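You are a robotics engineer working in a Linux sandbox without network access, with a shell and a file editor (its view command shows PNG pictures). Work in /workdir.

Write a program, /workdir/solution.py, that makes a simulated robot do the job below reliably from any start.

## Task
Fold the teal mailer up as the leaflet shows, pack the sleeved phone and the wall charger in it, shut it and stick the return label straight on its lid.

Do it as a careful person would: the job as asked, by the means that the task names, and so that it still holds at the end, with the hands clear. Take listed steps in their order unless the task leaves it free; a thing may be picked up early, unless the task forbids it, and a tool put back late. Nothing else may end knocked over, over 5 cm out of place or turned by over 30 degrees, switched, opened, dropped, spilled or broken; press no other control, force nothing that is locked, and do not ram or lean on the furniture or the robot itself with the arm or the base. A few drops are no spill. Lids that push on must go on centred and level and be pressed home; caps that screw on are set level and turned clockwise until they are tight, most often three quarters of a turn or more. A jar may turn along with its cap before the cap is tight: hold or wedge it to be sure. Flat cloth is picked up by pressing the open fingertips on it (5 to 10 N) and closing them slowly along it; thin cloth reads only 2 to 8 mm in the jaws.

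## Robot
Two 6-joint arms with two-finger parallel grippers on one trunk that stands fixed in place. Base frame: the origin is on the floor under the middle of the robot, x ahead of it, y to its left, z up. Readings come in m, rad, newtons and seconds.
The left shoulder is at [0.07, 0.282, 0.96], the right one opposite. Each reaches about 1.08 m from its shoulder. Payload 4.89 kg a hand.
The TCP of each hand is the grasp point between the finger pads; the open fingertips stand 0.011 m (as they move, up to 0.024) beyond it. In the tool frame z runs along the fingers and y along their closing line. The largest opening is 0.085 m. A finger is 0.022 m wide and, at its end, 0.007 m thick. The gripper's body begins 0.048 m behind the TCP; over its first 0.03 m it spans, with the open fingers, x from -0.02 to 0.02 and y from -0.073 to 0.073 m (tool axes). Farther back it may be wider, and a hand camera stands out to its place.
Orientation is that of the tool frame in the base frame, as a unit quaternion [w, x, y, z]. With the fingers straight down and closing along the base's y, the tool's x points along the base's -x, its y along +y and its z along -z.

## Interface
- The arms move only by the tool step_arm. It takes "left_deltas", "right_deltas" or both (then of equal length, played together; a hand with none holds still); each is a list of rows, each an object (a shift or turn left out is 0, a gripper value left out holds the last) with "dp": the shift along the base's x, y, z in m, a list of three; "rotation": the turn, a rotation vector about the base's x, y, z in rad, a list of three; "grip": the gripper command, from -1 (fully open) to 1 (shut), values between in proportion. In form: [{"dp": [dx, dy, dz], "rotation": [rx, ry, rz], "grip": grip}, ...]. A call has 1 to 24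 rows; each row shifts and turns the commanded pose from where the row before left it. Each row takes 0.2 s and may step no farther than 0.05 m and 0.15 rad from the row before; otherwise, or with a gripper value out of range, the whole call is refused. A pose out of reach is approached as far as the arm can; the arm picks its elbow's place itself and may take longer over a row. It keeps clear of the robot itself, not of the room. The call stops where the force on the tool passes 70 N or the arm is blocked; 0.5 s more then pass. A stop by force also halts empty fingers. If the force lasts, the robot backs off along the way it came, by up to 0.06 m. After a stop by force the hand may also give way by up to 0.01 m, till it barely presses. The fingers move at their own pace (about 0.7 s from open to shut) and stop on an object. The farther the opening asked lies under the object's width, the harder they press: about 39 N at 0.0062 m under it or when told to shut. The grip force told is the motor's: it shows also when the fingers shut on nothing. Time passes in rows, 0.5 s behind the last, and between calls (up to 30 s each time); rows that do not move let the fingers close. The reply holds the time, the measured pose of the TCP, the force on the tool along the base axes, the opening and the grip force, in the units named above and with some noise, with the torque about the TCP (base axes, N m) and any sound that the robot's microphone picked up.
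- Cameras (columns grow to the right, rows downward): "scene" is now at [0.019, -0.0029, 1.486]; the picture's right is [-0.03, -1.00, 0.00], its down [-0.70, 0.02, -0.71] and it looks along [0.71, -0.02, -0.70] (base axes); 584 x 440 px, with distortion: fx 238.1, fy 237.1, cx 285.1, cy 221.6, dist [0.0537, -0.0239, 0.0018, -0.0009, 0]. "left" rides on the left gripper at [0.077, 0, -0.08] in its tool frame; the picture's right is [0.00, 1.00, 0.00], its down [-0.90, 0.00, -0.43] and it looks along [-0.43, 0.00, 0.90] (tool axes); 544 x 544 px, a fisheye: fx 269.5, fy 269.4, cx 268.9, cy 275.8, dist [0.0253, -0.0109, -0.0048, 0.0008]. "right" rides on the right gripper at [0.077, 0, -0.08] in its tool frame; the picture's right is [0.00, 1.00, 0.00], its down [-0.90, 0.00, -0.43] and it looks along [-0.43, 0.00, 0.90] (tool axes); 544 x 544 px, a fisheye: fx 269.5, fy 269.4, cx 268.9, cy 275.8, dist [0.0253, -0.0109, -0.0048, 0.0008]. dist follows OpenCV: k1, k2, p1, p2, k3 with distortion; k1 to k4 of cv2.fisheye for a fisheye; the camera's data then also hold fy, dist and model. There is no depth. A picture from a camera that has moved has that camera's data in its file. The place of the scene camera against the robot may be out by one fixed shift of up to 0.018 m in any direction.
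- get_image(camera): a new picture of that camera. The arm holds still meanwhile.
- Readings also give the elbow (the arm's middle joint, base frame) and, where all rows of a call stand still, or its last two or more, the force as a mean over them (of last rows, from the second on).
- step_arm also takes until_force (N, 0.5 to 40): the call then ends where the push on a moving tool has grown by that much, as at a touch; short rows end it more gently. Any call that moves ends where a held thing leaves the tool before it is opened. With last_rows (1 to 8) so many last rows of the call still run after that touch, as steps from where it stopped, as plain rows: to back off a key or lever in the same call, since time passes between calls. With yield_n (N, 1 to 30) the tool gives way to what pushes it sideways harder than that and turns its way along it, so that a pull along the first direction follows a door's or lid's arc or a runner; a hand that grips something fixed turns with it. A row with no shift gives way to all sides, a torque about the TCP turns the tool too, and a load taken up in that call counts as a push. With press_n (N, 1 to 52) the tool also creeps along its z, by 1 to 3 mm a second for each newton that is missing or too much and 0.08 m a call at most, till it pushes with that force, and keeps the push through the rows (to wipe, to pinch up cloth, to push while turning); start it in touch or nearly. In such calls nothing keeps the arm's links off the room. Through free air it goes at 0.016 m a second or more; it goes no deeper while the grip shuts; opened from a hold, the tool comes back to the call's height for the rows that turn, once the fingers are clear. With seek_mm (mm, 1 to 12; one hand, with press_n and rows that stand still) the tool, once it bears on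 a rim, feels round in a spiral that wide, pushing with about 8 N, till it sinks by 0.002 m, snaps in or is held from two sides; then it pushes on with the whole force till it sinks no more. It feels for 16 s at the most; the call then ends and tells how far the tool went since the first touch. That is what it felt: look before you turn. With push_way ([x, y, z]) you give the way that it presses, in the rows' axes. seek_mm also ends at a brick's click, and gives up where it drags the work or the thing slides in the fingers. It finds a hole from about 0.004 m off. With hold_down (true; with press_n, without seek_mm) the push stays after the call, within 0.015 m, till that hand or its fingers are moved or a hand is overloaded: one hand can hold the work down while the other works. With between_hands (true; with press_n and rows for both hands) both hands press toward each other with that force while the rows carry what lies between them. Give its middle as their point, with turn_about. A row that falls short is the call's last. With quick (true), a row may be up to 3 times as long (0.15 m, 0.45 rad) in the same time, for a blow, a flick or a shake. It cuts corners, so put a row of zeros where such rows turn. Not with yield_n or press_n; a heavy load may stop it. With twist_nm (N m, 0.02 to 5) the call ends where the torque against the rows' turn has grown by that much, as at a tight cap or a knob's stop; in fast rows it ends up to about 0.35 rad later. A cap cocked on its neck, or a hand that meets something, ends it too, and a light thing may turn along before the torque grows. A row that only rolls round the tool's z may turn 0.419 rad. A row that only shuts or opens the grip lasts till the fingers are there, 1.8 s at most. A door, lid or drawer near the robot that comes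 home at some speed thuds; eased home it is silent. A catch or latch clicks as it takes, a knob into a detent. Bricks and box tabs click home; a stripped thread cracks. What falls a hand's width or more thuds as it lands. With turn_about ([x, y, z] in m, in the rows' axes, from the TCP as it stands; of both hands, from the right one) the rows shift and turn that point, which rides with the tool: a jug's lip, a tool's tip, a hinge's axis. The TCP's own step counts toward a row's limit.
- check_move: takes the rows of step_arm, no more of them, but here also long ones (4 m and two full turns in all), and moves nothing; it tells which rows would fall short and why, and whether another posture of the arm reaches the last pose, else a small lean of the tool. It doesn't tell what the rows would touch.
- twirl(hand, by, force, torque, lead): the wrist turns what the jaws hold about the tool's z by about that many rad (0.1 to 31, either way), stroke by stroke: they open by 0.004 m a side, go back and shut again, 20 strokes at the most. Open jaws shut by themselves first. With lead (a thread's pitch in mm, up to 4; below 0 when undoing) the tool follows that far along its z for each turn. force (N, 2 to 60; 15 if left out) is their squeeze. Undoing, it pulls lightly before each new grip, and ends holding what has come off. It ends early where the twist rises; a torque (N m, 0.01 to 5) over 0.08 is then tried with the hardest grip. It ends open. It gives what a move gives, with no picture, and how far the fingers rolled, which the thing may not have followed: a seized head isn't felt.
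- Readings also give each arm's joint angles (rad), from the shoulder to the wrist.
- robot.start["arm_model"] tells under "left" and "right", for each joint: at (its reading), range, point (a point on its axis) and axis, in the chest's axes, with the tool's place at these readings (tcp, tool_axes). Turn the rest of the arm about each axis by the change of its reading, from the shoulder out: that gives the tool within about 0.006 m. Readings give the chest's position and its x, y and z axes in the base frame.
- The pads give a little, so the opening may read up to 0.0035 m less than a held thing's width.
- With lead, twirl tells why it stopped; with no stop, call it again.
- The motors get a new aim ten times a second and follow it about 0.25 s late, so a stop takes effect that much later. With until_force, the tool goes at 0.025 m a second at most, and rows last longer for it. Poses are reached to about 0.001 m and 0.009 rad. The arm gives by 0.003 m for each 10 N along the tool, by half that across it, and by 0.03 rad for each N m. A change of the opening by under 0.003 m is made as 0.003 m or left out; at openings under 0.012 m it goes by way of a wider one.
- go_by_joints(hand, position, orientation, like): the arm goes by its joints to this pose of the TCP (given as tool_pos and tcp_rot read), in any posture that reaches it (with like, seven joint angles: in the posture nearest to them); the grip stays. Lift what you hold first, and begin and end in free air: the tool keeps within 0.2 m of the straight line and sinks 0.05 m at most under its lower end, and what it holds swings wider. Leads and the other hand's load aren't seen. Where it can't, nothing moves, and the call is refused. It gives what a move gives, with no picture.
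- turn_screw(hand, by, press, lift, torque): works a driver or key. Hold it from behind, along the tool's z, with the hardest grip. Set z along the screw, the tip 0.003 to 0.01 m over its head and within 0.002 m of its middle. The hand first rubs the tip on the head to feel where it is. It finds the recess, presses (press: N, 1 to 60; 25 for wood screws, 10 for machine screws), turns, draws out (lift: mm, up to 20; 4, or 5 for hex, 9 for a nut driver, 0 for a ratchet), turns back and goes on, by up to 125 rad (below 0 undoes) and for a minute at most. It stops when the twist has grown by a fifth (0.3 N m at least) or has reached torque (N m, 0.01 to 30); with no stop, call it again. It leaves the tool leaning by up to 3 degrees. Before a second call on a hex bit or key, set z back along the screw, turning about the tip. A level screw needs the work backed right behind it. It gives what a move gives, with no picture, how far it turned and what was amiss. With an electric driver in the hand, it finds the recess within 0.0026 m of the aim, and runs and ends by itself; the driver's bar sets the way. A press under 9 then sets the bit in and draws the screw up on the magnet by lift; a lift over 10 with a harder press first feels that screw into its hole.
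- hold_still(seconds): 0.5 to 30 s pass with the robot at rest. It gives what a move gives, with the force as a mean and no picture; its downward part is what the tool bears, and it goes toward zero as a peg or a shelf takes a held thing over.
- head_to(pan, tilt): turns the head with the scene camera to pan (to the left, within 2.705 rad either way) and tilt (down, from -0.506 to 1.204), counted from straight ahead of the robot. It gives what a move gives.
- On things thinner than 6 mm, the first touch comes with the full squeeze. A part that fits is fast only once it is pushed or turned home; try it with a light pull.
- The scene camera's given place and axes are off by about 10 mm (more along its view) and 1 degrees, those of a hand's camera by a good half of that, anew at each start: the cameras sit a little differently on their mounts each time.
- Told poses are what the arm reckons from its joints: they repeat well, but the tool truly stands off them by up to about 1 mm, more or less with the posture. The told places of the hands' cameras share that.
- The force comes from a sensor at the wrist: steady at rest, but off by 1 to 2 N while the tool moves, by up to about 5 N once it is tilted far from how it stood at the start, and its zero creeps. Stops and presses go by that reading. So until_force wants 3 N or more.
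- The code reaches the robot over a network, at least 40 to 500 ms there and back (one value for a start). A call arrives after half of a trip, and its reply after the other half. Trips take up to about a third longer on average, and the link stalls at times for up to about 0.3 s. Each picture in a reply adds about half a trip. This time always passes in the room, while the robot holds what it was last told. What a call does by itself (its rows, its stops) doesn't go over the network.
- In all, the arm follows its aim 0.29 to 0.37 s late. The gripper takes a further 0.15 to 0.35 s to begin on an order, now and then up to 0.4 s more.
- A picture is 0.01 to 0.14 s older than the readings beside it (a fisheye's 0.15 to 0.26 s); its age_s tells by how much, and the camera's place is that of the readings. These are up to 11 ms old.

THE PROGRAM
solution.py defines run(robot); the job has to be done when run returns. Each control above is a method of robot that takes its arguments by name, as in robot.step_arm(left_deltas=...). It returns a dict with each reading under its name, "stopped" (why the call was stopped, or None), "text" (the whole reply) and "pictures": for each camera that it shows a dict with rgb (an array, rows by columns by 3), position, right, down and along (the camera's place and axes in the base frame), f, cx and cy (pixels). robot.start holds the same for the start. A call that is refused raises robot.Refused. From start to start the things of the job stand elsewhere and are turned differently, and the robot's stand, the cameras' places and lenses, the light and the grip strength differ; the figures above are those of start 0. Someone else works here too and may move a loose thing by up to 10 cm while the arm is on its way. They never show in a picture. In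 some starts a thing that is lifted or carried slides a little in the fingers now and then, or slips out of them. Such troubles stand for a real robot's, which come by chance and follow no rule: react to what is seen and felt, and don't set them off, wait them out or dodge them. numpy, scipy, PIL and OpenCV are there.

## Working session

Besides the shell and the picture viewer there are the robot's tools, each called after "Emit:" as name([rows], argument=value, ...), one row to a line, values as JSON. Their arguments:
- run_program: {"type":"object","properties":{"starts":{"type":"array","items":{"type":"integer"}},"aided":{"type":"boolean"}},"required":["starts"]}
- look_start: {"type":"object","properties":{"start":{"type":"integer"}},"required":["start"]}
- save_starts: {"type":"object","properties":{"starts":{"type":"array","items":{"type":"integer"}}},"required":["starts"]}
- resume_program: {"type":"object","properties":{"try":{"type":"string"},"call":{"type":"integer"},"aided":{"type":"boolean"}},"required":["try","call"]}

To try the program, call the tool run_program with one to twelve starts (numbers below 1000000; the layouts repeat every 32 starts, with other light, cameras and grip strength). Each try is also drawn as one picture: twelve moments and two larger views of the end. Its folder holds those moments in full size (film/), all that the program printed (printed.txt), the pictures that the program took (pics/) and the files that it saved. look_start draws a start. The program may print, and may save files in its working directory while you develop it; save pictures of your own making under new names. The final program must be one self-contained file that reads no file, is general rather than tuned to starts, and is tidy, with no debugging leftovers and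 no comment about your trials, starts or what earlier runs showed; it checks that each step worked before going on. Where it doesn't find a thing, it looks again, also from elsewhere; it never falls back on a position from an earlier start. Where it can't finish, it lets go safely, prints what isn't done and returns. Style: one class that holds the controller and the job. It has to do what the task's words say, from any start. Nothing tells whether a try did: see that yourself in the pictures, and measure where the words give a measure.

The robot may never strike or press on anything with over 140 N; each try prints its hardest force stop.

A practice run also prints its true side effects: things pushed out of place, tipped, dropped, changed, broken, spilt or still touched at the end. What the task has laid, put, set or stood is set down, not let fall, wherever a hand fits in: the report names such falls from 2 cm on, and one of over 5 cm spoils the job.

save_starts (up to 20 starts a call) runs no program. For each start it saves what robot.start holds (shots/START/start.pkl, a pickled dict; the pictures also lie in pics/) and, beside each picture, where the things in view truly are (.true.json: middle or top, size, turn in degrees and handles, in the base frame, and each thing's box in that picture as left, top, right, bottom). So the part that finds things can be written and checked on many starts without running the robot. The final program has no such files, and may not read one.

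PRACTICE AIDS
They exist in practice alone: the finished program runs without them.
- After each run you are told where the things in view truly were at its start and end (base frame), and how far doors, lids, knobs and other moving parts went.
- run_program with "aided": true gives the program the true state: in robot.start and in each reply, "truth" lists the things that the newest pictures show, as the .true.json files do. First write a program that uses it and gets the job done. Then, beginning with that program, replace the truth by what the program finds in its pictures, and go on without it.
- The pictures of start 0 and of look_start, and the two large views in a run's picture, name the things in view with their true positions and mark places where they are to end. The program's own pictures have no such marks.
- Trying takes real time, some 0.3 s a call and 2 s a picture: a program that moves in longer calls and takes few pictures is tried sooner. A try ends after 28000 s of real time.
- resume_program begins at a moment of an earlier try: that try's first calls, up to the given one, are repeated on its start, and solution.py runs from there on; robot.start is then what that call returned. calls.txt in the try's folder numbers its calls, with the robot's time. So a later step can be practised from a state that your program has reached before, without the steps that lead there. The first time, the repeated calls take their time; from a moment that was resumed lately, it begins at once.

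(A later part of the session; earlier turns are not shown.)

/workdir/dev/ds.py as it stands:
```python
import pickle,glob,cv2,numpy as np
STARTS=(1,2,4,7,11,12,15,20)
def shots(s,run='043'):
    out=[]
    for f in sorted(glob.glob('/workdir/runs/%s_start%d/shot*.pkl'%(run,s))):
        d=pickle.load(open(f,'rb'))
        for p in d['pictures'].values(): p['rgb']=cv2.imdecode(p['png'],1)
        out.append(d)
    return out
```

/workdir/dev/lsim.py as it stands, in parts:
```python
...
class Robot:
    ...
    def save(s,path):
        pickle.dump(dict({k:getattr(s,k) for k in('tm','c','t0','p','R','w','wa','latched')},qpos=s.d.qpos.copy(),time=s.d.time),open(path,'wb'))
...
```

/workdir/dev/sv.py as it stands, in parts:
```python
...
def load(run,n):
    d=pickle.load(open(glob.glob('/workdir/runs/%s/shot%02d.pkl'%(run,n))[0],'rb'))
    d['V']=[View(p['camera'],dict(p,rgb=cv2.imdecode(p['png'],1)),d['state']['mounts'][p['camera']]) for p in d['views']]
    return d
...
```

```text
truly, parts that move: teal mailer tuck flap turns from 90 (shut) to 0 (open) degrees: -0 at the start, -0 to 115.1 on the way, 88 at the end; teal mailer lid turns from 90 (shut) to 0 (open) degrees: -0 at the start, -62.2 to 91.5 on the way, 91.5 at the end; teal mailer left lid wing turns from 90 (shut) to 0 (open) degrees: 0 at the start, 0 to 172 on the way, 98.4 at the end; teal mailer right lid wing turns from 90 (shut) to 0 (open) degrees: 0 at the start, 0 to 172 on the way, 95.6 at the end; teal mailer back wall turns from 90 (shut) to 0 (open) degrees: -0 at the start, -0.3 to 153.9 on the way, 91.1 at the end; teal mailer right front ear turns from 90 (shut) to 0 (open) degrees: -0 at the start, -74.6 to 161.1 on the way, 89.5 at the end; teal mailer left back ear turns from 90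 (shut) to 0 (open) degrees: 0 at the start, -41.5 to 153.1 on the way, 89.7 at the end; teal mailer right inner wall turns from 90 (shut) to 0 (open) degrees: 0 at the start, 0 to 109.6 on the way, 86 at the end
The mailer is folded, packed, shut and labelled.

start 50: the program ran to its end; ended at 609 s after 305 calls; force stops 0; side effects: none; picture: runs/047_start50/film.png
truly, at the start (base frame, m): teal mailer middle [0.752, -0.11, 0.741], turned -109.0 degrees; sleeved phone middle [0.896, 0.2, 0.748], turned -102.0 degrees; teal mailer inside top [0.756, -0.111, 0.743], turned -109.0 degrees; wall charger middle [0.805, 0.202, 0.751], turned 78.0 degrees; return label middle [0.981, 0.125, 0.793], turned -82.0 degrees; orange silicone pad middle [0.707, 0.423, 0.753], turned -90.0 degrees; pressure plate middle [0.795, 0.423, 0.755], turned -90.0 degrees; grey press parts mat middle [0.811, 0.423, 0.745], turned -90.0 degrees; brass thumb nut middle [0.717, 0.524, 0.748], turned -90.0 degrees; teal mailer right front ear middle [0.642, -0.186, 0.741], turned to -0.0 degrees (shut 90.0, open 0.0); red clamp bar middle [0.875, 0.423, 0.755], turned -90.0 degrees; teal mailer front wall middle [0.675, -0.084, 0.741], turned to 0.0 degrees (shut 90.0, open 0.0); brass thumb nut middle [0.717, 0.578, 0.748], turned -90.0 degrees; teal mailer right outer wall middle [0.714, -0.221, 0.741], turned to -0.0 degrees (shut 90.0, open 0.0); teal mailer right wall top middle [0.704, -0.252, 0.741], turned to 0.0 degrees (shut 90.0, open 0.0); red clamp bar middle [0.929, 0.423, 0.755], turned -90.0 degrees
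truly, at the end (base frame, m): return label middle [0.698, -0.136, 0.799], turned -92.0 degrees; teal mailer left wall top middle [0.701, -0.032, 0.799], turned to 92.7 degrees (shut 90.0, open 0.0); teal mailer right wall top middle [0.696, -0.202, 0.799], turned to 92.0 degrees (shut 90.0, open 0.0); teal mailer left lid wing middle [0.702, -0.043, 0.776], turned to 98.0 degrees (shut 90.0, open 0.0); teal mailer right lid wing middle [0.698, -0.192, 0.776], turned to 96.1 degrees (shut 90.0, open 0.0); teal mailer left outer wall middle [0.702, -0.028, 0.771], turned to 89.5 degrees (shut 90.0, open 0.0); teal mailer right outer wall middle [0.696, -0.205, 0.771], turned to 89.5 degrees (shut 90.0, open 0.0); teal mailer left inner wall middle [0.701, -0.036, 0.771], turned to 86.6 degrees (shut 90.0, open 0.0); teal mailer right inner wall middle [0.696, -0.198, 0.771], turned to 87.3 degrees (shut 90.0, open 0.0); teal mailer lid middle [0.699, -0.117, 0.797], turned to 91.5 degrees (shut 90.0, open 0.0); teal mailer front wall middle [0.646, -0.115, 0.77], turned to 89.3 degrees (shut 90.0, open 0.0); teal mailer tuck flap middle [0.649, -0.115, 0.769], turned to 88.0 degrees (shut 90.0, open 0.0); teal mailer back wall middle [0.751, -0.118, 0.771], turned to 91.1 degrees (shut 90.0, open 0.0)
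truly, parts that move: teal mailer right front ear turns from 90 (shut) to 0 (open) degrees: -0 at the start, -74.6 to 161.1 on the way, 89.4 at the end; teal mailer front wall turns from 90 (shut) to 0 (open) degrees: 0 at the start, -0.6 to 160 on the way, 89.3 at the end; teal mailer right outer wall turns from 90 (shut) to 0 (open) degrees: -0 at the start, -0 to 92.5 on the way, 89.5 at the end; teal mailer right wall top turns from 90 (shut) to 0 (open) degrees: 0 at the start, 0 to 93.4 on the way, 92 at the end; teal mailer right back ear turns from 90 (shut) to 0 (open) degrees: 0 at the start, -42 to 151.7 on the way, 89.5 at the end; teal mailer left front ear turns from 90 (shut) to 0 (open) degrees: -0 at the start, -74.6 to 162.1 on the way, 89.5 at the end; teal mailer left wall top turns from 90 (shut) to 0 (open) degrees: 0 at the start, -0.2 to 99.4 on the way, 92.7 at the end; teal mailer left inner wall turns from 90 (shut) to 0 (open) degrees: 0 at the start, 0 to 109.3 on the way, 86.6 at the end
The mailer is folded, packed, shut and labelled.

start 53: the program ran to its end; ended at 638 s after 314 calls; force stops 0; side effects: none; picture: runs/047_start53/film.png
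truly, at the start (base frame, m): teal mailer middle [0.725, -0.126, 0.741], turned -73.0 degrees; sleeved phone middle [0.793, 0.202, 0.748], turned 55.0 degrees; teal mailer inside top [0.729, -0.124, 0.743], turned -73.0 degrees; wall charger middle [0.792, 0.079, 0.751], turned 18.0 degrees; return label middle [0.914, 0.11, 0.793], turned -73.0 degrees; orange silicone pad middle [0.657, 0.373, 0.753], turned -90.0 degrees; teal mailer right front ear middle [0.68, -0.252, 0.741], turned to -0.0 degrees (shut 90.0, open 0.0); pressure plate middle [0.745, 0.373, 0.755], turned -90.0 degrees; teal mailer front wall middle [0.648, -0.149, 0.741], turned to 0.0 degrees (shut 90.0, open 0.0); grey press parts mat middle [0.761, 0.373, 0.745], turned -90.0 degrees; red clamp bar middle [0.825, 0.373, 0.755], turned -90.0 degrees; teal mailer right outer wall middle [0.76, -0.238, 0.741], turned to -0.0 degrees (shut 90.0, open 0.0); teal mailer right wall top middle [0.769, -0.269, 0.741], turned to 0.0 degrees (shut 90.0, open 0.0); teal mailer left front ear middle [0.617, -0.046, 0.741], turned to -0.0 degrees (shut 90.0, open 0.0); brass thumb nut middle [0.667, 0.474, 0.748], turned -90.0 degrees; teal mailer left inner wall middle [0.672, 0.048, 0.741], turned to 0.0 degrees (shut 90.0, open 0.0)
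truly, at the end (base frame, m): return label middle [0.649, -0.137, 0.799], turned -92.0 degrees; teal mailer left wall top middle [0.654, -0.033, 0.799], turned to 93.1 degrees (shut 90.0, open 0.0); teal mailer right wall top middle [0.647, -0.203, 0.799], turned to 93.9 degrees (shut 90.0, open 0.0); teal mailer left lid wing middle [0.655, -0.044, 0.776], turned to 98.6 degrees (shut 90.0, open 0.0); teal mailer right lid wing middle [0.648, -0.193, 0.776], turned to 95.2 degrees (shut 90.0, open 0.0); teal mailer left outer wall middle [0.654, -0.03, 0.771], turned to 89.5 degrees (shut 90.0, open 0.0); teal mailer right outer wall middle [0.647, -0.206, 0.771], turned to 89.5 degrees (shut 90.0, open 0.0); teal mailer left inner wall middle [0.654, -0.037, 0.771], turned to 86.2 degrees (shut 90.0, open 0.0); teal mailer right inner wall middle [0.647, -0.199, 0.771], turned to 85.4 degrees (shut 90.0, open 0.0); teal mailer lid middle [0.651, -0.118, 0.797], turned to 91.5 degrees (shut 90.0, open 0.0); teal mailer front wall middle [0.598, -0.116, 0.77], turned to 89.3 degrees (shut 90.0, open 0.0); teal mailer tuck flap middle [0.601, -0.116, 0.769], turned to 88.0 degrees (shut 90.0, open 0.0); teal mailer back wall middle [0.702, -0.12, 0.771], turned to 91.1 degrees (shut 90.0, open 0.0); steel label block middle [0.93, 0.115, 0.766], turned -73.0 degrees
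truly, parts that move: teal mailer right front ear turns from 90 (shut) to 0 (open) degrees: -0 at the start, -76 to 159.9 on the way, 89.5 at the end; teal mailer front wall turns from 90 (shut) to 0 (open) degrees: 0 at the start, -0.6 to 160.4 on the way, 89.3 at the end; teal mailer right outer wall turns from 90 (shut) to 0 (open) degrees: -0 at the start, -0 to 92.5 on the way, 89.5 at the end; teal mailer right wall top turns from 90 (shut) to 0 (open) degrees: 0 at the start, 0 to 94.9 on the way, 93.9 at the end; teal mailer left front ear turns from 90 (shut) to 0 (open) degrees: -0 at the start, -76 to 157.7 on the way, 89.5 at the end; teal mailer left inner wall turns from 90 (shut) to 0 (open) degrees: 0 at the start, 0 to 109.4 on the way, 86.2 at the end; teal mailer left wall top turns from 90 (shut) to 0 (open) degrees: 0 at the start, -0.3 to 99.4 on the way, 93.1 at the end; teal mailer left back ear turns from 90 (shut) to 0 (open) degrees: 0 at the start, -38.8 to 157.8 on the way, 89.5 at the end
The mailer is folded, packed, shut and labelled.

start 54: the program ran to its end; ended at 568 s after 279 calls; force stops 0; side effects: none; picture: runs/047_start54/film.png
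truly, at the start (base frame, m): teal mailer middle [0.786, -0.066, 0.741], turned -96.0 degrees; sleeved phone middle [0.867, 0.255, 0.748], turned 177.0 degrees; teal mailer inside top [0.79, -0.067, 0.743], turned -96.0 degrees; wall charger middle [0.692, 0.226, 0.751], turned 79.0 degrees; return label middle [0.899, 0.132, 0.793], turned -78.0 degrees; teal mailer right front ear middle [0.695, -0.166, 0.741], turned to -0.0 degrees (shut 90.0, open 0.0); orange silicone pad middle [0.707, 0.423, 0.753], turned -90.0 degrees; teal mailer front wall middle [0.705, -0.058, 0.741], turned to 0.0 degrees (shut 90.0, open 0.0); teal mailer right outer wall middle [0.774, -0.183, 0.741], turned to -0.0 degrees (shut 90.0, open 0.0); teal mailer right wall top middle [0.771, -0.216, 0.741], turned to 0.0 degrees (shut 90.0, open 0.0); teal mailer right inner wall middle [0.768, -0.247, 0.741], turned to 0.0 degrees (shut 90.0, open 0.0); brass thumb nut middle [0.717, 0.524, 0.748], turned -90.0 degrees; pressure plate middle [0.795, 0.423, 0.755], turned -90.0 degrees; teal mailer left front ear middle [0.716, 0.049, 0.741], turned to -0.0 degrees (shut 90.0, open 0.0); grey press parts mat middle [0.811, 0.423, 0.745], turned -90.0 degrees; brass thumb nut middle [0.717, 0.578, 0.748], turned -90.0 degrees
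truly, at the end (base frame, m): return label middle [0.699, -0.137, 0.799], turned -92.0 degrees; teal mailer right wall top middle [0.697, -0.203, 0.8], turned to 90.5 degrees (shut 90.0, open 0.0); teal mailer left wall top middle [0.704, -0.032, 0.799], turned to 92.8 degrees (shut 90.0, open 0.0); teal mailer right front ear middle [0.667, -0.201, 0.769], turned to 89.4 degrees (shut 90.0, open 0.0); teal mailer right lid wing middle [0.698, -0.192, 0.776], turned to 96.0 degrees (shut 90.0, open 0.0); teal mailer left lid wing middle [0.705, -0.044, 0.776], turned to 98.3 degrees (shut 90.0, open 0.0); teal mailer right outer wall middle [0.697, -0.206, 0.771], turned to 89.5 degrees (shut 90.0, open 0.0); teal mailer left outer wall middle [0.705, -0.029, 0.771], turned to 89.5 degrees (shut 90.0, open 0.0); teal mailer right inner wall middle [0.697, -0.199, 0.771], turned to 88.8 degrees (shut 90.0, open 0.0); teal mailer left inner wall middle [0.704, -0.036, 0.771], turned to 86.5 degrees (shut 90.0, open 0.0); teal mailer lid middle [0.701, -0.117, 0.797], turned to 91.5 degrees (shut 90.0, open 0.0); teal mailer front wall middle [0.648, -0.115, 0.77], turned to 89.3 degrees (shut 90.0, open 0.0); teal mailer tuck flap middle [0.651, -0.115, 0.769], turned to 88.0 degrees (shut 90.0, open 0.0); teal mailer back wall middle [0.753, -0.12, 0.771], turned to 91.1 degrees (shut 90.0, open 0.0); steel label block middle [0.916, 0.136, 0.766], turned -78.0 degrees
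truly, parts that move: teal mailer right front ear turns from 90 (shut) to 0 (open) degrees: -0 at the start, -75.6 to 159.7 on the way, 89.4 at the end; teal mailer front wall turns from 90 (shut) to 0 (open) degrees: 0 at the start, -0.6 to 160.3 on the way, 89.3 at the end; teal mailer right outer wall turns from 90 (shut) to 0 (open) degrees: -0 at the start, -0 to 92.8 on the way, 89.5 at the end; teal mailer right wall top turns from 90 (shut) to 0 (open) degrees: 0 at the start, 0 to 90.9 on the way, 90.5 at the end; teal mailer right inner wall turns from 90 (shut) to 0 (open) degrees: 0 at the start, 0 to 109.3 on the way, 88.8 at the end; teal mailer left front ear turns from 90 (shut) to 0 (open) degrees: -0 at the start, -75.6 to 161.4 on the way, 89.5 at the end; teal mailer left wall top turns from 90 (shut) to 0 (open) degrees: 0 at the start, -0.2 to 99.3 on the way, 92.8 at the end; teal mailer left inner wall turns from 90 (shut) to 0 (open) degrees: 0 at the start, 0 to 110 on the way, 86.5 at the end
The mailer is folded, packed, shut and labelled.
```

```bash
cd /workdir; python3 dev/an.py '047_*' | cut -c1-190
```

```text
== 047_start32
  [e back wall up]   93.3 #51 over: box(0 -4 y-0 t0) l(-182 20 3)F(-3 -4 28)w0 r(-20 20 24)F(-3 1 44)w0
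  [the right wall]  raised >> stopped in row 13 (right ha  the held thing left the tool; the commanded pose is now the measured 
  [ the left wall]  mailer q0.89 [l] err [-0.3  0.4] -0.4 left outer  left outer 50(90) ['shot16']
  [ the left wall]  raised >> stopped in row 13 (left han  the held thing left the tool; the commanded pose is now the measured 
  [ the tuck flap]  flap over >> stopped in row 4 (right han  the held thing left the tool; the commanded pose is now the measured 
  [pack the phone]  444.5 #202 off centre 3.6:  box(1 -1 y-0 t0) l(-15 -0 224)F(-2 0 0)w0 r(109 -45 266)F(-2 1 3)w0
  [ck the charger]  charger q0.97 [l] err [0.1 0.5] -2.7 []
== 047_start33
  [e back wall up]  103.4 #51 over: box(0 -2 y0 t0) l(-181 20 4)F(-3 -5 26)w0 r(-20 19 25)F(-1 -1 43)w0
  [ right ears in]  mailer q0.64 [lr] err [-2.3  6.8] -1.2 []
  [the right wall]  raised >> stopped in row 13 (right ha  the held thing left the tool; the commanded pose is now the measured 
  [ the left wall]  mailer q0.85 [l] err [-1.4  0.6] -0.4 left outer  left outer 51(90) ['shot16']
  [ the tuck flap]  forked >> stopped in row 10 (right ha  the held thing left the tool; the commanded pose is now the measured 
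  [ the tuck flap]  flap over >> stopped in row 4 (right han  the held thing left the tool; the commanded pose is now the measured 
  [ck the charger]  490.8 #206 grip charger margin -10 lean 32 gap 50: box(1 0 y-1 t0) l(-311 112 290)F(-1 0 0)w0 r(107 -44 266)F(-0 1 -0)w0
== 047_start36
  [e back wall up]  mailer q0.09 [lr] err [-86.8  56.3] -44.8  shot4 ['shot4']
  [e back wall up]  mailer q0.09 [lr] err [-85.3  54. ] -44.3 []
  [e back wall up]  123.0 #59 over: box(1 -2 y0 t0) l(-182 20 3)F(-3 -5 28)w0 r(-19 19 25)F(-0 1 43)w0
  [ the left wall]  mailer q0.85 [l] err [-1.1  0.5] -0.7 left outer  left outer 51(90) ['shot17']
  [pack the phone]  phone q0.78 [l] err [-4.2  0.5] 0.2 shot27 ['shot27']
  [pack the phone]  506.2 #207 off centre 4.0:  box(1 -0 y-0 t0) l(-16 3 225)F(-1 -1 -1)w0 r(108 -46 266)F(1 -2 1)w0
== 047_start38
  [e back wall up]  110.4 #59 over: box(1 -2 y0 t0) l(-182 20 3)F(-2 -5 26)w0 r(-20 17 25)F(2 -3 45)w0
  [the right wall]  raised >> stopped in row 9 (right han  the held thing left the tool; the commanded pose is now the measured 
  [the right wall]  raised >> stopped in row 5 (right han  the held thing left the tool; the commanded pose is now the measured 
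  [ the left wall]  mailer q0.87 [l] err [-1.   0.2] -0.6 left outer  left outer 51(90) ['shot17']
  [ the tuck flap]  flap over >> stopped in row 4 (right han  the held thing left the tool; the commanded pose is now the measured 
== 047_start39
  [nd the charger]  charger q0.90 [l] err [ 1.6 -0.2] -2.9 []
  [e back wall up]   94.1 #51 over: box(-1 -2 y0 t0) l(-181 21 4)F(0 -7 30)w0 r(-20 18 25)F(-1 1 43)w0
  [the right wall]  raised >> stopped in row 13 (right ha  the held thing left the tool; the commanded pose is now the measured 
  [ the left wall]  mailer q0.87 [l] err [0.6 0. ] -0.3 left outer 5  left outer 50(90) ['shot16']
  [ the left wall]  shut >> stopped in row 4 (left hand  the held thing left the tool; the commanded pose is now the measured 
  RETRY lock the left wall
  [ the tuck flap]  flap over >> stopped in row 4 (right han  the held thing left the tool; the commanded pose is now the measured 
  [pack the phone]  While trying to pack the phone: the fingers did not get hold of the phone
  RETRY pack the phone
  [ck the charger]  charger q0.55 [l] err [0.1 0.8] 0.2 shot37 ['shot37']
  [bel on the lid]  label q0.64 [l] err [2.4 0.5] 0.3 shot42 ['shot42']
== 047_start42
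  [e back wall up]   92.6 #51 over: box(-0 -3 y-1 t0) l(-181 21 3)F(-3 -5 27)w0 r(-20 18 25)F(-1 -1 44)w0
  [the right wall]  raised >> stopped in row 13 (right ha  the held thing left the tool; the commanded pose is now the measured 
  [ the left wall]  mailer q0.90 [l] err [-0.1  1.3] 0.1 left outer   left outer 51(90) ['shot16']
  [ the left wall]  raised >> stopped in row 13 (left han  the held thing left the tool; the commanded pose is now the measured 
== 047_start45
  [e back wall up]   84.6 #51 over: box(1 -3 y0 t0) l(-182 19 4)F(-3 -3 28)w0 r(-21 19 25)F(-1 4 42)w0
  [ the left wall]  mailer q0.86 [l] err [-1.9  0.2] 0.2 left outer   left outer 50(90) ['shot16']
  [ck the charger]  charger q0.53 [l] err [-2.5 13.6] 86.9 shot34 ['shot34']
  [bel on the lid]  label q0.51 [l] err [0.3 1.1] -0.2 shot39 ['shot39']
== 047_start46
  [nd the charger]  phone q0.61 [l] err [17.2  1.1] -1.0 shot2 ['shot2']
  [nd the charger]  charger q0.88 [l] err [0.3 0.3] 3.4 []
  [e back wall up]  mailer q0.10 [lr] err [62.  24.6] 34.5  shot4 ['shot4']
  [e back wall up]  mailer q0.11 [lr] err [62.  21.8] 35.4 []
  [e back wall up]  mailer q0.06 [lr] err [41.  10.4] 20.2  shot5 ['shot5']
  [e back wall up]  mailer q0.05 [lr] err [41.4 11.7] 19.7 []
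  [e back wall up]  109.0 #66 over: box(0 -1 y0 t0) l(-182 19 3)F(-3 -6 26)w0 r(-20 19 25)F(-1 5 41)w0
  [the right wall]  mailer q0.69 [r] err [-1.8  7. ] 1.9 right outer []
  [the right wall]  mailer q0.68 [r] err [-0.7  4.2] 0.6 right outer []
  [the right wall]  raised >> stopped in row 13 (right ha  the held thing left the tool; the commanded pose is now the measured 
  [ the left wall]  mailer q0.87 [l] err [-0.2 -0.6] -0.3 left outer  left outer 50(90) ['shot18']
  [ the left wall]  raised >> stopped in row 13 (left han  the held thing left the tool; the commanded pose is now the measured 
  [ck the charger]  charger q0.78 [l] err [-0.  -0.3] 3.1 shot36 ['shot36']
== 047_start49
  [nd the charger]  label q0.58 [l] err [-225.5  -32.8] 81.2 []
  [nd the charger]  label q0.61 [l] err [-0.5  0.4] 1.9 shot3 ['shot3']
  [e back wall up]  mailer q0.07 [lr] err [81.9 33.2] 36.1  shot5 ['shot5']
  [e back wall up]  mailer q0.13 [lr] err [80.6 32. ] 39.7 []
  [e back wall up]  mailer q0.13 [lr] err [59.7 -1.6] 17.3  shot6 ['shot6']
  [e back wall up]  mailer q0.14 [lr] err [61.9 -0.1] 15.7 []
  [e back wall up]  128.1 #70 over: box(1 -3 y-1 t0) l(-181 20 3)F(-0 -4 23)w0 r(-20 19 25)F(-2 -0 44)w0
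  [ the left wall]  mailer q0.86 [l] err [-2.7 -0.9] -0.5 left outer  left outer 51(90) ['shot19']
  [ck the charger]  483.7 #219 resync left [-0.5 -4.   0.5]: box(2 -1 y-0 t0) l(-388 89 291)F(1 -1 -2)w0 r(106 -46 267)F(0 -1 -0)w0
  [bel on the lid]  label q0.48 [l] err [-0.6  0.3] 0.4 shot42 ['shot42']
== 047_start50
  [e back wall up]   86.1 #51 over: box(-1 -0 y-1 t0) l(-181 20 3)F(-2 -5 26)w0 r(-19 19 25)F(0 2 41)w0
  [ the left wall]  mailer q0.88 [l] err [-0.9 -1.4] -0.5 left outer  left outer 51(90) ['shot16']
  [ the left wall]  raised >> stopped in row 9 (left hand  the held thing left the tool; the commanded pose is now the measured 
  [ the tuck flap]  flap over >> stopped in row 4 (right han  the held thing left the tool; the commanded pose is now the measured 
  [pack the phone]  phone q0.78 [l] err [-4.8 -1. ] -0.2 shot26 ['shot26']
  [pack the phone]  gripped >> stopped in row 4 (left hand  the held thing left the tool; the commanded pose is now the measured 
  [pack the phone]  While trying to pack the phone: stopped in row 4 (left hand): the held thing left the tool; the commanded pose is now the measured one
  RETRY pack the phone
  [pack the phone]  444.4 #213 off centre 4.9:  box(0 0 y-0 t0) l(-16 1 226)F(0 0 -1)w0 r(107 -45 266)F(-1 1 -1)w0
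  [ck the charger]  charger q0.53 [l] err [-21.6 -21.4] 1.2 shot39 ['shot39']
  [bel on the lid]  label q0.51 [l] err [ 1.6 -1.2] 0.1 shot44 ['shot44']
== 047_start53
  [e back wall up]   91.3 #51 over: box(1 -4 y0 t0) l(-182 20 4)F(-3 -5 31)w0 r(-19 20 24)F(0 3 41)w0
  [the right wall]  mailer q0.67 [r] err [-4.6  9.4] 1.7 right outer []
  [the right wall]  mailer q0.70 [r] err [-2.7  8.7] 0.3 right outer []
  [ the left wall]  mailer q0.84 [l] err [-1.5  1.9] 0.1 left outer   left outer 51(90) ['shot16']
  [ the left wall]  mailer q0.82 [l] err [-1.5  2. ] 0.1 left outer   left outer 51(90) []
  [pack the phone]  432.4 #199 off centre 6.2:  box(1 -1 y0 t0) l(-14 2 225)F(-1 -1 -0)w0 r(108 -44 266)F(0 -0 -1)w0
  [ck the charger]  gripped >> stopped in row 4 (left hand  the held thing left the tool; the commanded pose is now the measured 
  [ck the charger]  While trying to pack the charger: stopped in row 4 (left hand): the held thing left the tool; the commanded pose is now the measured one
  RETRY pack the charger
  [ck the charger]  While trying to pack the charger: the fingers did not get hold of the charger
  RETRY pack the charger
  [ck the charger]  charger q0.47 [l] err [-2.6  7.5] -89.1 shot41 ['shot41']
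  [bel on the lid]  label q0.56 [l] err [0.5 1.5] 0.6 shot46 ['shot46']
== 047_start54
  [nd the charger]  charger q0.47 [l] err [ 173.5 -117.9] -79.9 []
  [e back wall up]   92.8 #54 over: box(1 -3 y-1 t0) l(-182 21 3)F(-2 -6 29)w0 r(-20 20 26)F(2 -2 44)w0
  [the right wall]  raised >> stopped in row 13 (right ha  the held thing left the tool; the commanded pose is now the measured 
  [ the left wall]  mailer q0.86 [l] err [-1.9  1.1] -0.6 left outer  left outer 50(90) ['shot17']
  [pack the phone]  charger q0.72 [l] err [-82.2 -76.4] 11.2 []
  [ck the charger]  charger q0.62 [l] err [-82.1 -76.1] 11.7 []
```

```bash
cd /workdir; for s in 32 33 36 38 39 42 45 46 49 50 53 54; do echo "$s: $(grep -o 'heard: [a-z, ]*' runs/047_start$s/log.txt | tr '\n' '|')"; done; echo; awk '/--- lock the left wall/,/--- fold the left wing/' runs/047_start39/log.txt | cut -c1-200; echo;  awk '/--- lock the left wall/,/--- fold the left wing/' runs/047_start46/log.txt | cut -c1-200
```

```text
32: heard: click, click|heard: click, click|
33: heard: click, click|heard: click, click |
36: heard: click, click|heard: click, click|
38: heard: click, click|heard: click, click|
39: heard: click, click|heard: click, click|
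42: heard: click, click|heard: click, click|
45: heard: click, click|heard: click, click|
46: heard: click, click|heard: click, click|
49: heard: click, click|heard: click, click|
50: heard: click, click|heard: click, click|
53: heard: click, click|heard: click, click|
54: heard: click, click|heard: click, click|

289.4 #125 --- lock the left wall: lI=1 box(-1 1 y0 t0) l(-104 -46 265)F(2 -1 1)w0 r(20 6 6)F(1 -5 30)w0
294.6 #126 raised: lT=55 lI=2 lBE=90 box(-1 1 y0 t0) l(-75 -3 65)F(-3 -1 1)w57 r(20 6 6)F(1 -4 30)w0
298.7 #127 half: lFE=90 lT=99 lI=52 box(-1 2 y0 t0) l(-73 -3 16)F(-2 -1 5)w34 r(20 6 6)F(2 -5 30)w0
301.1 #128 shut: lT=69 lI=109 box(-1 2 y0 t0) l(-86 -3 18)F(5 -1 -4)w10 r(20 6 6)F(2 -4 30)w0
   >> stopped in row 4 (left hand): the held thing left the tool; the commanded pose is now the measured one
304.2 #130 clicked:  box(-1 3 y0 t0) l(-86 -1 8)F(-2 6 2)w11 r(20 7 6)F(1 2 31)w0
310.5 #132 pressed: lT=70 box(-1 3 y0 t0) l(-82 -4 65)F(-1 -4 31)w0 r(20 7 6)F(0 3 30)w0
      saw mailer q0.92 [l] err [ 1.3 -0.2] -0.3 left outer 91(90) shot17
The check after trying to lock the left wall has failed.
315.9 #136 --- lock the left wall: lT=69 box(-1 1 y0 t0) l(-106 -48 266)F(1 -1 1)w0 r(20 6 6)F(0 2 31)w0
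320.5 #137 raised: lI=110 box(-1 0 y0 t0) l(-75 -4 66)F(-3 -2 -1)w57 r(20 6 6)F(0 2 31)w0
323.9 #138 half: lT=72 lI=80 box(-1 0 y0 t0) l(-74 -4 18)F(-2 -1 4)w33 r(20 6 6)F(1 2 31)w0
327.2 #139 shut: lI=108 box(-1 0 y0 t0) l(-86 -4 20)F(2 1 -4)w9 r(20 6 6)F(0 2 31)w0
   >> heard: click, click
328.8 #140 clicked: B=89 lT=80 lI=100 box(-1 0 y0 t0) l(-86 -4 19)F(-5 -2 19)w10 r(20 6 6)F(0 3 30)w0
336.4 #142 pressed: lT=94 lI=86 box(-1 0 y0 t0) l(-81 -5 63)F(1 -3 24)w0 r(20 5 6)F(0 3 30)w0
      saw mailer q0.90 [l] err [1.5 0.5] -0.4 left outer 90(90) shot18
341.7 #146 --- fold the left wing: lFE=89 lT=93 box(-1 -0 y0 t0) l(-105 -48 267)F(2 -1 -0)w0 r(19 5 6)F(1 2 31)w0

296.3 #140 --- lock the left wall: lI=1 box(-0 1 y0 t0) l(-104 -45 265)F(-3 -1 -0)w0 r(21 5 6)F(1 -5 29)w0
301.4 #141 raised: lBE=90 lT=54 lI=2 box(-0 1 y0 t0) l(-74 -3 64)F(-7 -1 -1)w57 r(21 5 6)F(1 -5 29)w0
   >> stopped in row 13 (left hand): the held thing left the tool; the commanded pose is now the measured one
306.2 #143 half: lT=99 lFE=91 lI=53 box(1 2 y0 t0) l(-73 -4 16)F(1 1 0)w32 r(21 6 6)F(3 -1 31)w0
308.5 #144 shut: lT=71 lFE=90 lI=109 box(1 2 y0 t0) l(-85 -4 19)F(7 0 -5)w9 r(21 6 6)F(2 -1 32)w0
   >> heard: click, click
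310.0 #145 clicked: B=89 lT=81 F=89 lI=100 box(1 2 y0 t0) l(-85 -2 14)F(-0 -1 12)w10 r(21 6 6)F(2 -0 31)w0
317.5 #147 pressed: lT=90 lI=91 box(1 2 y0 t0) l(-83 -4 63)F(-1 -4 20)w0 r(21 6 6)F(2 0 30)w0
      saw mailer q0.92 [l] err [-0.  -0.7] -0.2 left outer 90(90) shot19
322.5 #151 --- fold the left wing: lT=89 lFE=89 lI=90 box(0 1 y0 t0) l(-107 -47 267)F(-3 -1 -1)w0 r(21 6 6)F(3 -1 31)w0
```

```bash
cd /workdir; awk '/--- pack the phone/,/--- pack the charger/' runs/047_start39/log.txt | cut -c1-170 | head -24; echo;  awk '/--- pack the charger/,/--- lower/' runs/047_start53/log.txt | cut -c1-170; echo; awk '/--- find the phone/,/--- fold the back/' runs/047_start54/log.txt | cut -c1-170;  awk '/--- pack the phone/,/--- lower/' runs/047_start54/log.txt | cut -c1-170 | grep -E "saw|---|grip"
```

```text
433.9 #190 --- pack the phone: rBE=90 B=90 lI=87 lBE=90 Lid=-22 box(-2 0 y-0 t0) l(-104 -47 265)F(1 -0 -0)w0 r(106 -46 266)F(0 2 -1)w0
      saw phone q0.97 [l] err [-1.3  0.5] 0.3 shot26
      saw label q1.00 [l] err [1.  0.8] 0.2
      saw charger q0.93 [l] err [ 1.1 -0.1] 0.4
438.8 #193 grip phone margin 39 lean 14 gap 83:  box(-2 0 y-0 t0) l(-354 111 290)F(1 0 0)w0 r(106 -46 266)F(0 1 -1)w0
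      saw phone q0.90 [l] err [-0.4  0.8] 0.3 shot27
448.3 #199 at phone:  box(-2 0 y-0 t0) phone(-295 -8 8 y-161 t0) l(-400 33 12)F(1 0 1)w83 r(107 -46 266)F(1 2 -1)w0
While trying to pack the phone: the fingers did not get hold of the phone
453.0 #201 --- pack the phone:  box(-2 0 y-0 t0) l(-410 29 240)F(1 1 -0)w49 r(106 -46 266)F(1 2 -1)w0
      saw phone q0.97 [l] err [-0.7  0.2] 0.2 shot28
      saw label q1.00 [l] err [1.3 0.5] 0.2
      saw charger q0.93 [l] err [ 1.5 -0.2] 1.9
457.2 #204 grip phone margin 39 lean 14 gap 83:  box(-2 0 y-0 t0) l(-354 111 292)F(0 -0 -0)w0 r(107 -46 266)F(1 2 -1)w0
      saw phone q0.90 [l] err [-0.1  0.7] 0.2 shot29
466.6 #210 at phone:  box(-2 0 y-0 t0) l(-335 -23 14)F(1 1 0)w84 r(107 -46 266)F(1 1 -1)w0
468.2 #211 gripped:  box(-2 0 y-0 t0) l(-333 -23 7)F(0 0 1)w59 r(106 -46 266)F(1 2 -1)w0
469.9 #212 lifted:  box(-2 0 y-0 t0) phone(-299 -9 108 y-160 t0) l(-338 -24 106)F(1 0 -2)w59 r(106 -46 266)F(0 2 -1)w0
472.3 #213 beside:  box(-2 0 y-0 t0) phone(-159 -29 112 y180 t14) l(-200 -30 120)F(1 0 -2)w59 r(106 -46 266)F(1 2 -0)w0
      saw mailer q0.92 [r] err [-0.9  0.1] 0.3  shot30
476.5 #216 over the floor:  box(-0 0 y-0 t0) phone(4 1 63 y-179 t14) l(-38 0 71)F(0 0 -1)w59 r(108 -47 266)F(0 2 -1)w0
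   >> stopped in row 1 (left hand): the force on the tool changed by as much as was asked; the commanded pose now lies on the row's line, as far along as the tool got
479.2 #217 down: Lid=-24 box(-0 0 y-0 t0) phone(3 1 26 y-179 t14) l(-38 1 34)F(1 1 0)w59 r(108 -47 266)F(0 1 -1)w0
480.6 #218 let go: lBE=89 box(-0 1 y-1 t0) phone(2 1 11 y-179 t0) l(-38 1 35)F(1 0 1)w64 r(108 -47 266)F(1 1 -1)w0
      saw mailer q0.87 [lr] err [0.5 0.5] 0.3 lid -24(-24) left wing 100(98) right wing 95(96) flap 43(43) shot31

457.0 #215 --- pack the charger: rFE=90 box(2 -1 y1 t0) l(-15 3 225)F(-1 -1 -0)w0 r(107 -45 265)F(0 0 -1)w0
      saw label q1.00 [l] err [0.8 1.7] 0.1 shot33
      saw charger q1.00 [l] err [1.8 0.6] -0.1
461.4 #218 grip charger margin 37 lean 0 gap 60:  box(2 -1 y1 t0) l(-311 102 291)F(-1 -1 -0)w0 r(107 -45 265)F(0 -0 -1)w0
      saw charger q0.95 [l] err [2.  0.8] 0.6 shot34
470.0 #224 at charger: lBE=90 box(2 -1 y1 t0) l(-200 125 8)F(0 -0 1)w60 r(107 -45 265)F(-0 0 -1)w0
471.4 #225 gripped:  box(2 -1 y1 t0) l(-200 125 4)F(0 0 0)w36 r(107 -45 265)F(0 0 -1)w0
   >> stopped in row 4 (left hand): the held thing left the tool; the commanded pose is now the measured one
While trying to pack the charger: stopped in row 4 (left hand): the held thing left the tool; the commanded pose is now the measured one
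475.5 #227 --- pack the charger:  box(2 -1 y1 t0) charg(-205 130 11 y34 t0) l(-199 125 240)F(0 1 1)w26 r(107 -45 265)F(0 -0 -1)w0
      saw label q1.00 [l] err [1.  1.9] 0.1 shot35
      saw charger q1.00 [l] err [-0.5  2.1] -1.6
478.7 #230 grip charger margin 12 lean 0 gap 60:  box(2 -1 y1 t0) l(-311 102 291)F(-2 -1 -1)w0 r(107 -45 265)F(0 -0 -1)w0
      saw charger q0.80 [l] err [-0.3  1.3] 0.9 shot36
487.9 #236 at charger:  box(2 -1 y1 t0) charg(-119 144 11 y33 t0) l(-214 126 8)F(0 1 0)w60 r(107 -45 265)F(1 -0 -1)w0
While trying to pack the charger: the fingers did not get hold of the charger
492.4 #238 --- pack the charger:  box(2 -1 y1 t0) l(-214 127 239)F(-0 0 0)w26 r(107 -45 265)F(0 0 -1)w0
      saw label q1.00 [l] err [0.5 1.7] 0.1 shot37
      saw charger q1.00 [l] err [-1.9  2. ] -1.1
496.2 #241 grip charger margin 9 lean 12 gap 60:  box(2 -1 y1 t0) l(-310 101 290)F(-1 -1 -1)w0 r(107 -45 265)F(0 0 -1)w0
      saw charger q0.97 [l] err [-1.   1.5] -1.6 shot38
505.4 #247 at charger:  box(2 -1 y1 t0) l(-130 139 10)F(1 0 0)w60 r(107 -45 265)F(1 0 -1)w0
507.0 #248 gripped:  box(2 -1 y1 t0) l(-129 139 6)F(1 0 0)w36 r(107 -45 265)F(0 0 -1)w0
508.7 #249 lifted:  box(2 -1 y1 t0) charg(-122 143 110 y32 t0) l(-132 138 105)F(0 0 0)w36 r(107 -45 265)F(0 0 -1)w0
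512.3 #250 beside:  box(2 -1 y1 t0) charg(-200 -21 124 y90 t0) l(-200 -31 119)F(-0 -1 -0)w36 r(107 -45 265)F(0 0 -1)w0
      saw mailer q0.93 [r] err [-2.7  1.7] -0.1  shot39
516.3 #253 over the floor:  box(2 -1 y0 t0) charg(1 14 67 y89 t0) l(0 3 62)F(-1 -0 -0)w36 r(107 -46 265)F(0 0 -1)w0
   >> stopped in row 1 (left hand): the force on the tool changed by as much as was asked; the commanded pose now lies on the row's line, as far along as the tool got
518.9 #254 down:  box(2 -1 y0 t0) charg(1 14 31 y89 t0) l(0 4 26)F(-0 1 0)w36 r(107 -46 265)F(0 1 -1)w0
520.3 #255 let go:  box(2 -1 y0 t0) l(0 4 26)F(-1 0 0)w41 r(107 -46 265)F(0 0 -1)w0
      saw mailer q0.90 [lr] err [-2.2  1.2] -0.6 lid -26(-28) left wing 101(99) right wing 94(95) flap 56(58) shot40
      saw charger q0.47 [l] err [-2.6  7.5] -89.1 shot41
526.0 #260 --- lower the lid:  box(2 -1 y1 t0) l(-17 4 226)F(-2 -2 -1)w0 r(106 -44 266)F(0 0 -1)w0

 20.4 #18 --- find the phone, the label and the charger:  box(1 1 y-0 t0) l(-97 14 290)F(-0 -1 0)w0 r(162 8 291)F(2 -1 1)w0
      saw phone q0.96 [l] err [ 0.3 -0.1] -0.0 shot2
      saw label q1.00 [l] err [0.9 2. ] 0.2
      saw charger q0.47 [l] err [ 173.5 -117.9] -79.9
      saw charger q0.95 [l] err [ 0.8 -0. ] 0.8 shot3
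 30.5 #24 --- fold the back wall up:  box(1 1 y-0 t0) l(-292 -115 252)F(-0 -1 0)w0 r(162 8 291)F(2 -1 1)w0
393.2 #181 --- pack the phone: rT=90 lFE=90 lBE=90 Lid=-28 box(1 0 y-0 t0) l(-106 -44 264)F(-2 -0 1)w0 r(106 -45 265)F(2 -1 2)w0
      saw phone q0.97 [l] err [ 0.5 -0.2] 0.0 shot26
      saw label q1.00 [l] err [0.7 1.8] 0.0
      saw charger q0.72 [l] err [-82.2 -76.4] 11.2
397.4 #184 grip phone margin 39 lean 14 gap 83:  box(1 0 y-0 t0) l(-360 108 290)F(-1 -1 -0)w0 r(106 -45 265)F(2 -2 1)w0
      saw phone q0.79 [l] err [ 0.6 -0.3] -0.0 shot27
406.9 #191 gripped:  box(1 0 y-0 t0) l(-378 116 5)F(-1 -1 0)w59 r(106 -45 265)F(2 -1 2)w0
      saw mailer q0.93 [r] err [-1.7  0.8] 0.9  shot28
      saw mailer q0.89 [lr] err [-0.6  0.7] 0.6 lid -26(-28) left wing 98(98) right wing 96(96) flap 53(55) shot29
      saw phone q1.00 [l] err [ 0.9 -1. ] -0.4 shot30
427.3 #203 --- pack the charger:  box(1 -1 y-1 t0) l(-16 2 226)F(-1 -0 -0)w0 r(106 -45 266)F(2 -1 2)w0
      saw label q1.00 [l] err [0.6 1.8] 0.1 shot31
      saw charger q0.62 [l] err [-82.1 -76.1] 11.7
431.5 #206 grip charger margin 35 lean 0 gap 46:  box(1 -1 y-1 t0) l(-360 101 291)F(-1 -1 0)w0 r(107 -46 267)F(2 -1 2)w0
      saw charger q1.00 [l] err [ 0.4 -0.6] 1.1 shot32
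436.3 #209 grip charger margin 37 lean 0 gap 60:  box(1 -1 y-1 t0) l(-240 39 127)F(-1 0 -0)w46 r(107 -46 267)F(2 -2 2)w0
      saw charger q0.88 [l] err [ 2.3 -1.6] 0.4 shot33
449.6 #216 gripped:  box(1 -1 y-1 t0) l(-333 -23 4)F(-0 0 1)w36 r(107 -46 267)F(2 -2 2)w0
      saw mailer q0.90 [r] err [-1.6  0.6] 0.8  shot34
      saw mailer q0.89 [lr] err [-0.8  0.6] 0.5 lid -26(-28) left wing 98(98) right wing 96(96) flap 53(55) shot35
      saw charger q0.75 [l] err [1.9 0.4] -1.1 shot36
467.0 #228 --- lower the lid:  box(1 -1 y-1 t0) l(-17 4 225)F(-1 -1 -0)w0 r(106 -45 267)F(2 -1 2)w0
```

```bash
cd /workdir; for s in 45 49 50; do awk '/--- lay the label/,0' runs/047_start$s/log.txt | grep -E "saw|---" | cut -c1-150; echo; done; cat dev/sv.py | head -50
```

```text
482.9 #240 --- lay the label on the lid:  box(0 -0 y-0 t0) l(-108 -45 266)F(-1 2 3)w0 r(193 39 65)F(-1 1 0)w0
      saw label q1.00 [l] err [-0.   1.5] -0.0 shot38
      saw label q0.51 [l] err [0.3 1.1] -0.2 shot39
      saw label q1.00 [l] err [0.2 1.5] 0.1 shot40
      saw mailer q0.77 [r] err [-1.8 -1.5] -0.1  shot41
      saw mailer q0.71 [r] err [-1.9 -1.5] -0.1 
      saw mailer q0.75 [r] err [-1.7 -1.3] -0.4 
      saw mailer q0.71 [r] err [-1.8 -1.4] -0.1 
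      saw held label q0.86 [r] [-0.5 -5.  -0.3]
527.3 #263 --- press the label on straight:  box(1 1 y-0 t0) l(-106 -44 265)F(-1 2 2)w0 r(19 28 85)F(-0 0 -0)w0
      saw mailer q0.88 [lr] err [-0.6  0.2] 0.3 lid 92(92) left wing 96(98) right wing 94(95) flap 88(88) shot42
      saw label q0.84 [lr] err [-2.6 -1.5] 0.6

558.3 #259 --- lay the label on the lid: rBE=90 box(1 0 y-0 t0) l(-106 -45 266)F(1 -2 -4)w0 r(192 40 65)F(1 -1 -2)w0
      saw label q0.76 [l] err [-0.7  1.3] 1.0 shot41
      saw label q0.48 [l] err [-0.6  0.3] 0.4 shot42
      saw label q0.75 [l] err [-0.4  1.5] 0.7 shot43
      saw mailer q0.76 [r] err [-2.6 -1. ] -0.1  shot44
      saw mailer q0.74 [r] err [-2.8 -1. ] -0.2 
      saw mailer q0.74 [r] err [-3. -1.] -0.4 
      saw mailer q0.71 [r] err [-2.8 -1. ] -0.2 
      saw held label q0.91 [r] [-2.6 -3.3 -0.6]
606.9 #282 --- press the label on straight:  box(2 1 y-0 t0) label(22 0 59 y-0 t3) l(-104 -44 266)F(2 -2 -4)w0 r(20 28 85)F(0 -0 -1)w0
      saw mailer q0.90 [lr] err [-1.3 -0.5] -0.1 lid 92(92) left wing 98(98) right wing 95(96) flap 88(88) shot45
      saw label q0.89 [lr] err [-1.9 -0.8] -0.1

544.7 #270 --- lay the label on the lid: rBE=90 box(-1 1 y-0 t0) l(-107 -46 266)F(1 2 -0)w0 r(192 40 65)F(-1 1 -0)w0
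      saw label q0.72 [l] err [ 2.6 -0.5] 1.0 shot43
      saw label q0.51 [l] err [ 1.6 -1.2] 0.1 shot44
      saw label q0.72 [l] err [ 2.7 -0.6] 0.2 shot45
      saw mailer q0.72 [r] err [-0.2 -0.8] 0.3  shot46
      saw mailer q0.69 [r] err [-0.4 -0.8] 0.3 
      saw mailer q0.72 [r] err [-0.2 -0.8] 0.3 
      saw mailer q0.69 [r] err [-0.4 -0.8] 0.3 
      saw held label q0.85 [r] [-1.5  0.2 -0.6]
589.3 #293 --- press the label on straight:  box(-0 1 y-0 t0) l(-104 -45 266)F(1 1 -0)w0 r(19 28 85)F(-0 0 -1)w0
      saw mailer q0.93 [lr] err [ 0.2 -1.7] 0.2 lid 92(92) left wing 98(98) right wing 95(96) flap 88(88) shot47
      saw label q0.96 [lr] err [ 1.2 -1.8] 1.2

from vis import *
import pickle
def load(run,n):
    d=pickle.load(open(glob.glob('/workdir/runs/%s/shot%02d.pkl'%(run,n))[0],'rb'))
    d['V']=[View(p['camera'],dict(p,rgb=cv2.imdecode(p['png'],1)),d['state']['mounts'][p['camera']]) for p in d['views']]
    return d
def allshots(pat):
    for f in sorted(glob.glob('/workdir/runs/%s/shot*.pkl'%pat)):
        run=f.split('/')[-2]; n=int(f[-6:-4]); yield run,n
def crop(im,P,m=30,k=2):
    P=np.asarray(P)*k; a=np.maximum(P.min(0)-m,0).astype(int); b=(P.max(0)+m).astype(int); s=(b-a).max(); 
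    out=np.zeros((s,s,3),np.uint8); c=im[a[1]:a[1]+s,a[0]:a[0]+s]; out[:c.shape[0],:c.shape[1]]=c; return out
```

```bash
cd /workdir/dev; cat vis.py | head -40; python3 - <<'E'
from sv import *
ims=[]
for run,n in (('047_start45',39),('047_start49',42),('047_start49',41),('047_start54',26),('047_start54',2),('047_start49',2)):
    d=load(run,n); ims.append(cv2.imdecode(d['views'][0]['png'],1))
im=np.vstack([np.hstack(ims[:3]),np.hstack(ims[3:])])
from PIL import Image
Image.fromarray(im).save('/workdir/v/a.png')
E
```

```text
import glob,sys,time
sys.path.insert(0,'/workdir/dev')
exec(''.join(open(f).read() for f in sorted(glob.glob('/workdir/src/*.py')) if 'z_dev' not in f))
from ds import shots,STARTS
np.set_printoptions(precision=1,suppress=True,linewidth=220)
NAMES={'front':'front wall','back':'back wall','lid':'lid','flap':'tuck flap'}
for h_ in HANDS:
    for a_,b_ in(('front ear','front ear'),('back ear','back ear'),('outer','outer wall'),('top','wall top'),('inner','inner wall'),('wing','lid wing')): NAMES[h_+' '+a_]=h_+' '+b_
def tpose(d,n='teal mailer'):
    t=d['truth'][n]; return np.array([t['centre'][0]*1000,t['centre'][1]*1000,t['yaw']])
def tangles(d): return {k:d['truth'].get('teal mailer '+v,{'now':0})['now'] for k,v in NAMES.items()}
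def overlay(view,outlines,colour,reach=3,k=2):
    im=cv2.resize(np.ascontiguousarray(view.picture['rgb']),None,fx=k,fy=k,interpolation=cv2.INTER_CUBIC)
    seen,n,o=edges(view,outlines,colour,reach); P=np.vstack(outlines)[seen]
    for p,oo in zip(P,o):
        cv2.circle(im,tuple(int(v) for v in np.round(((p+.5)*k-.5)*8)),12,(255,0,0) if not abs(oo)<1.5 else (255,255,0),-1,cv2.LINE_AA,3)
    return im
def sheet(ims,out='/workdir/v/a.png',cols=3,sz=None):
    sz=sz or ims[0].shape[1::-1]; ims=[cv2.resize(i,sz,interpolation=cv2.INTER_AREA) for i in ims]
    while len(ims)%cols: ims.append(ims[0]*0)
    cv2.imwrite(out,np.vstack([np.hstack(ims[k:k+cols]) for k in range(0,len(ims),cols)])[...,::-1])
```

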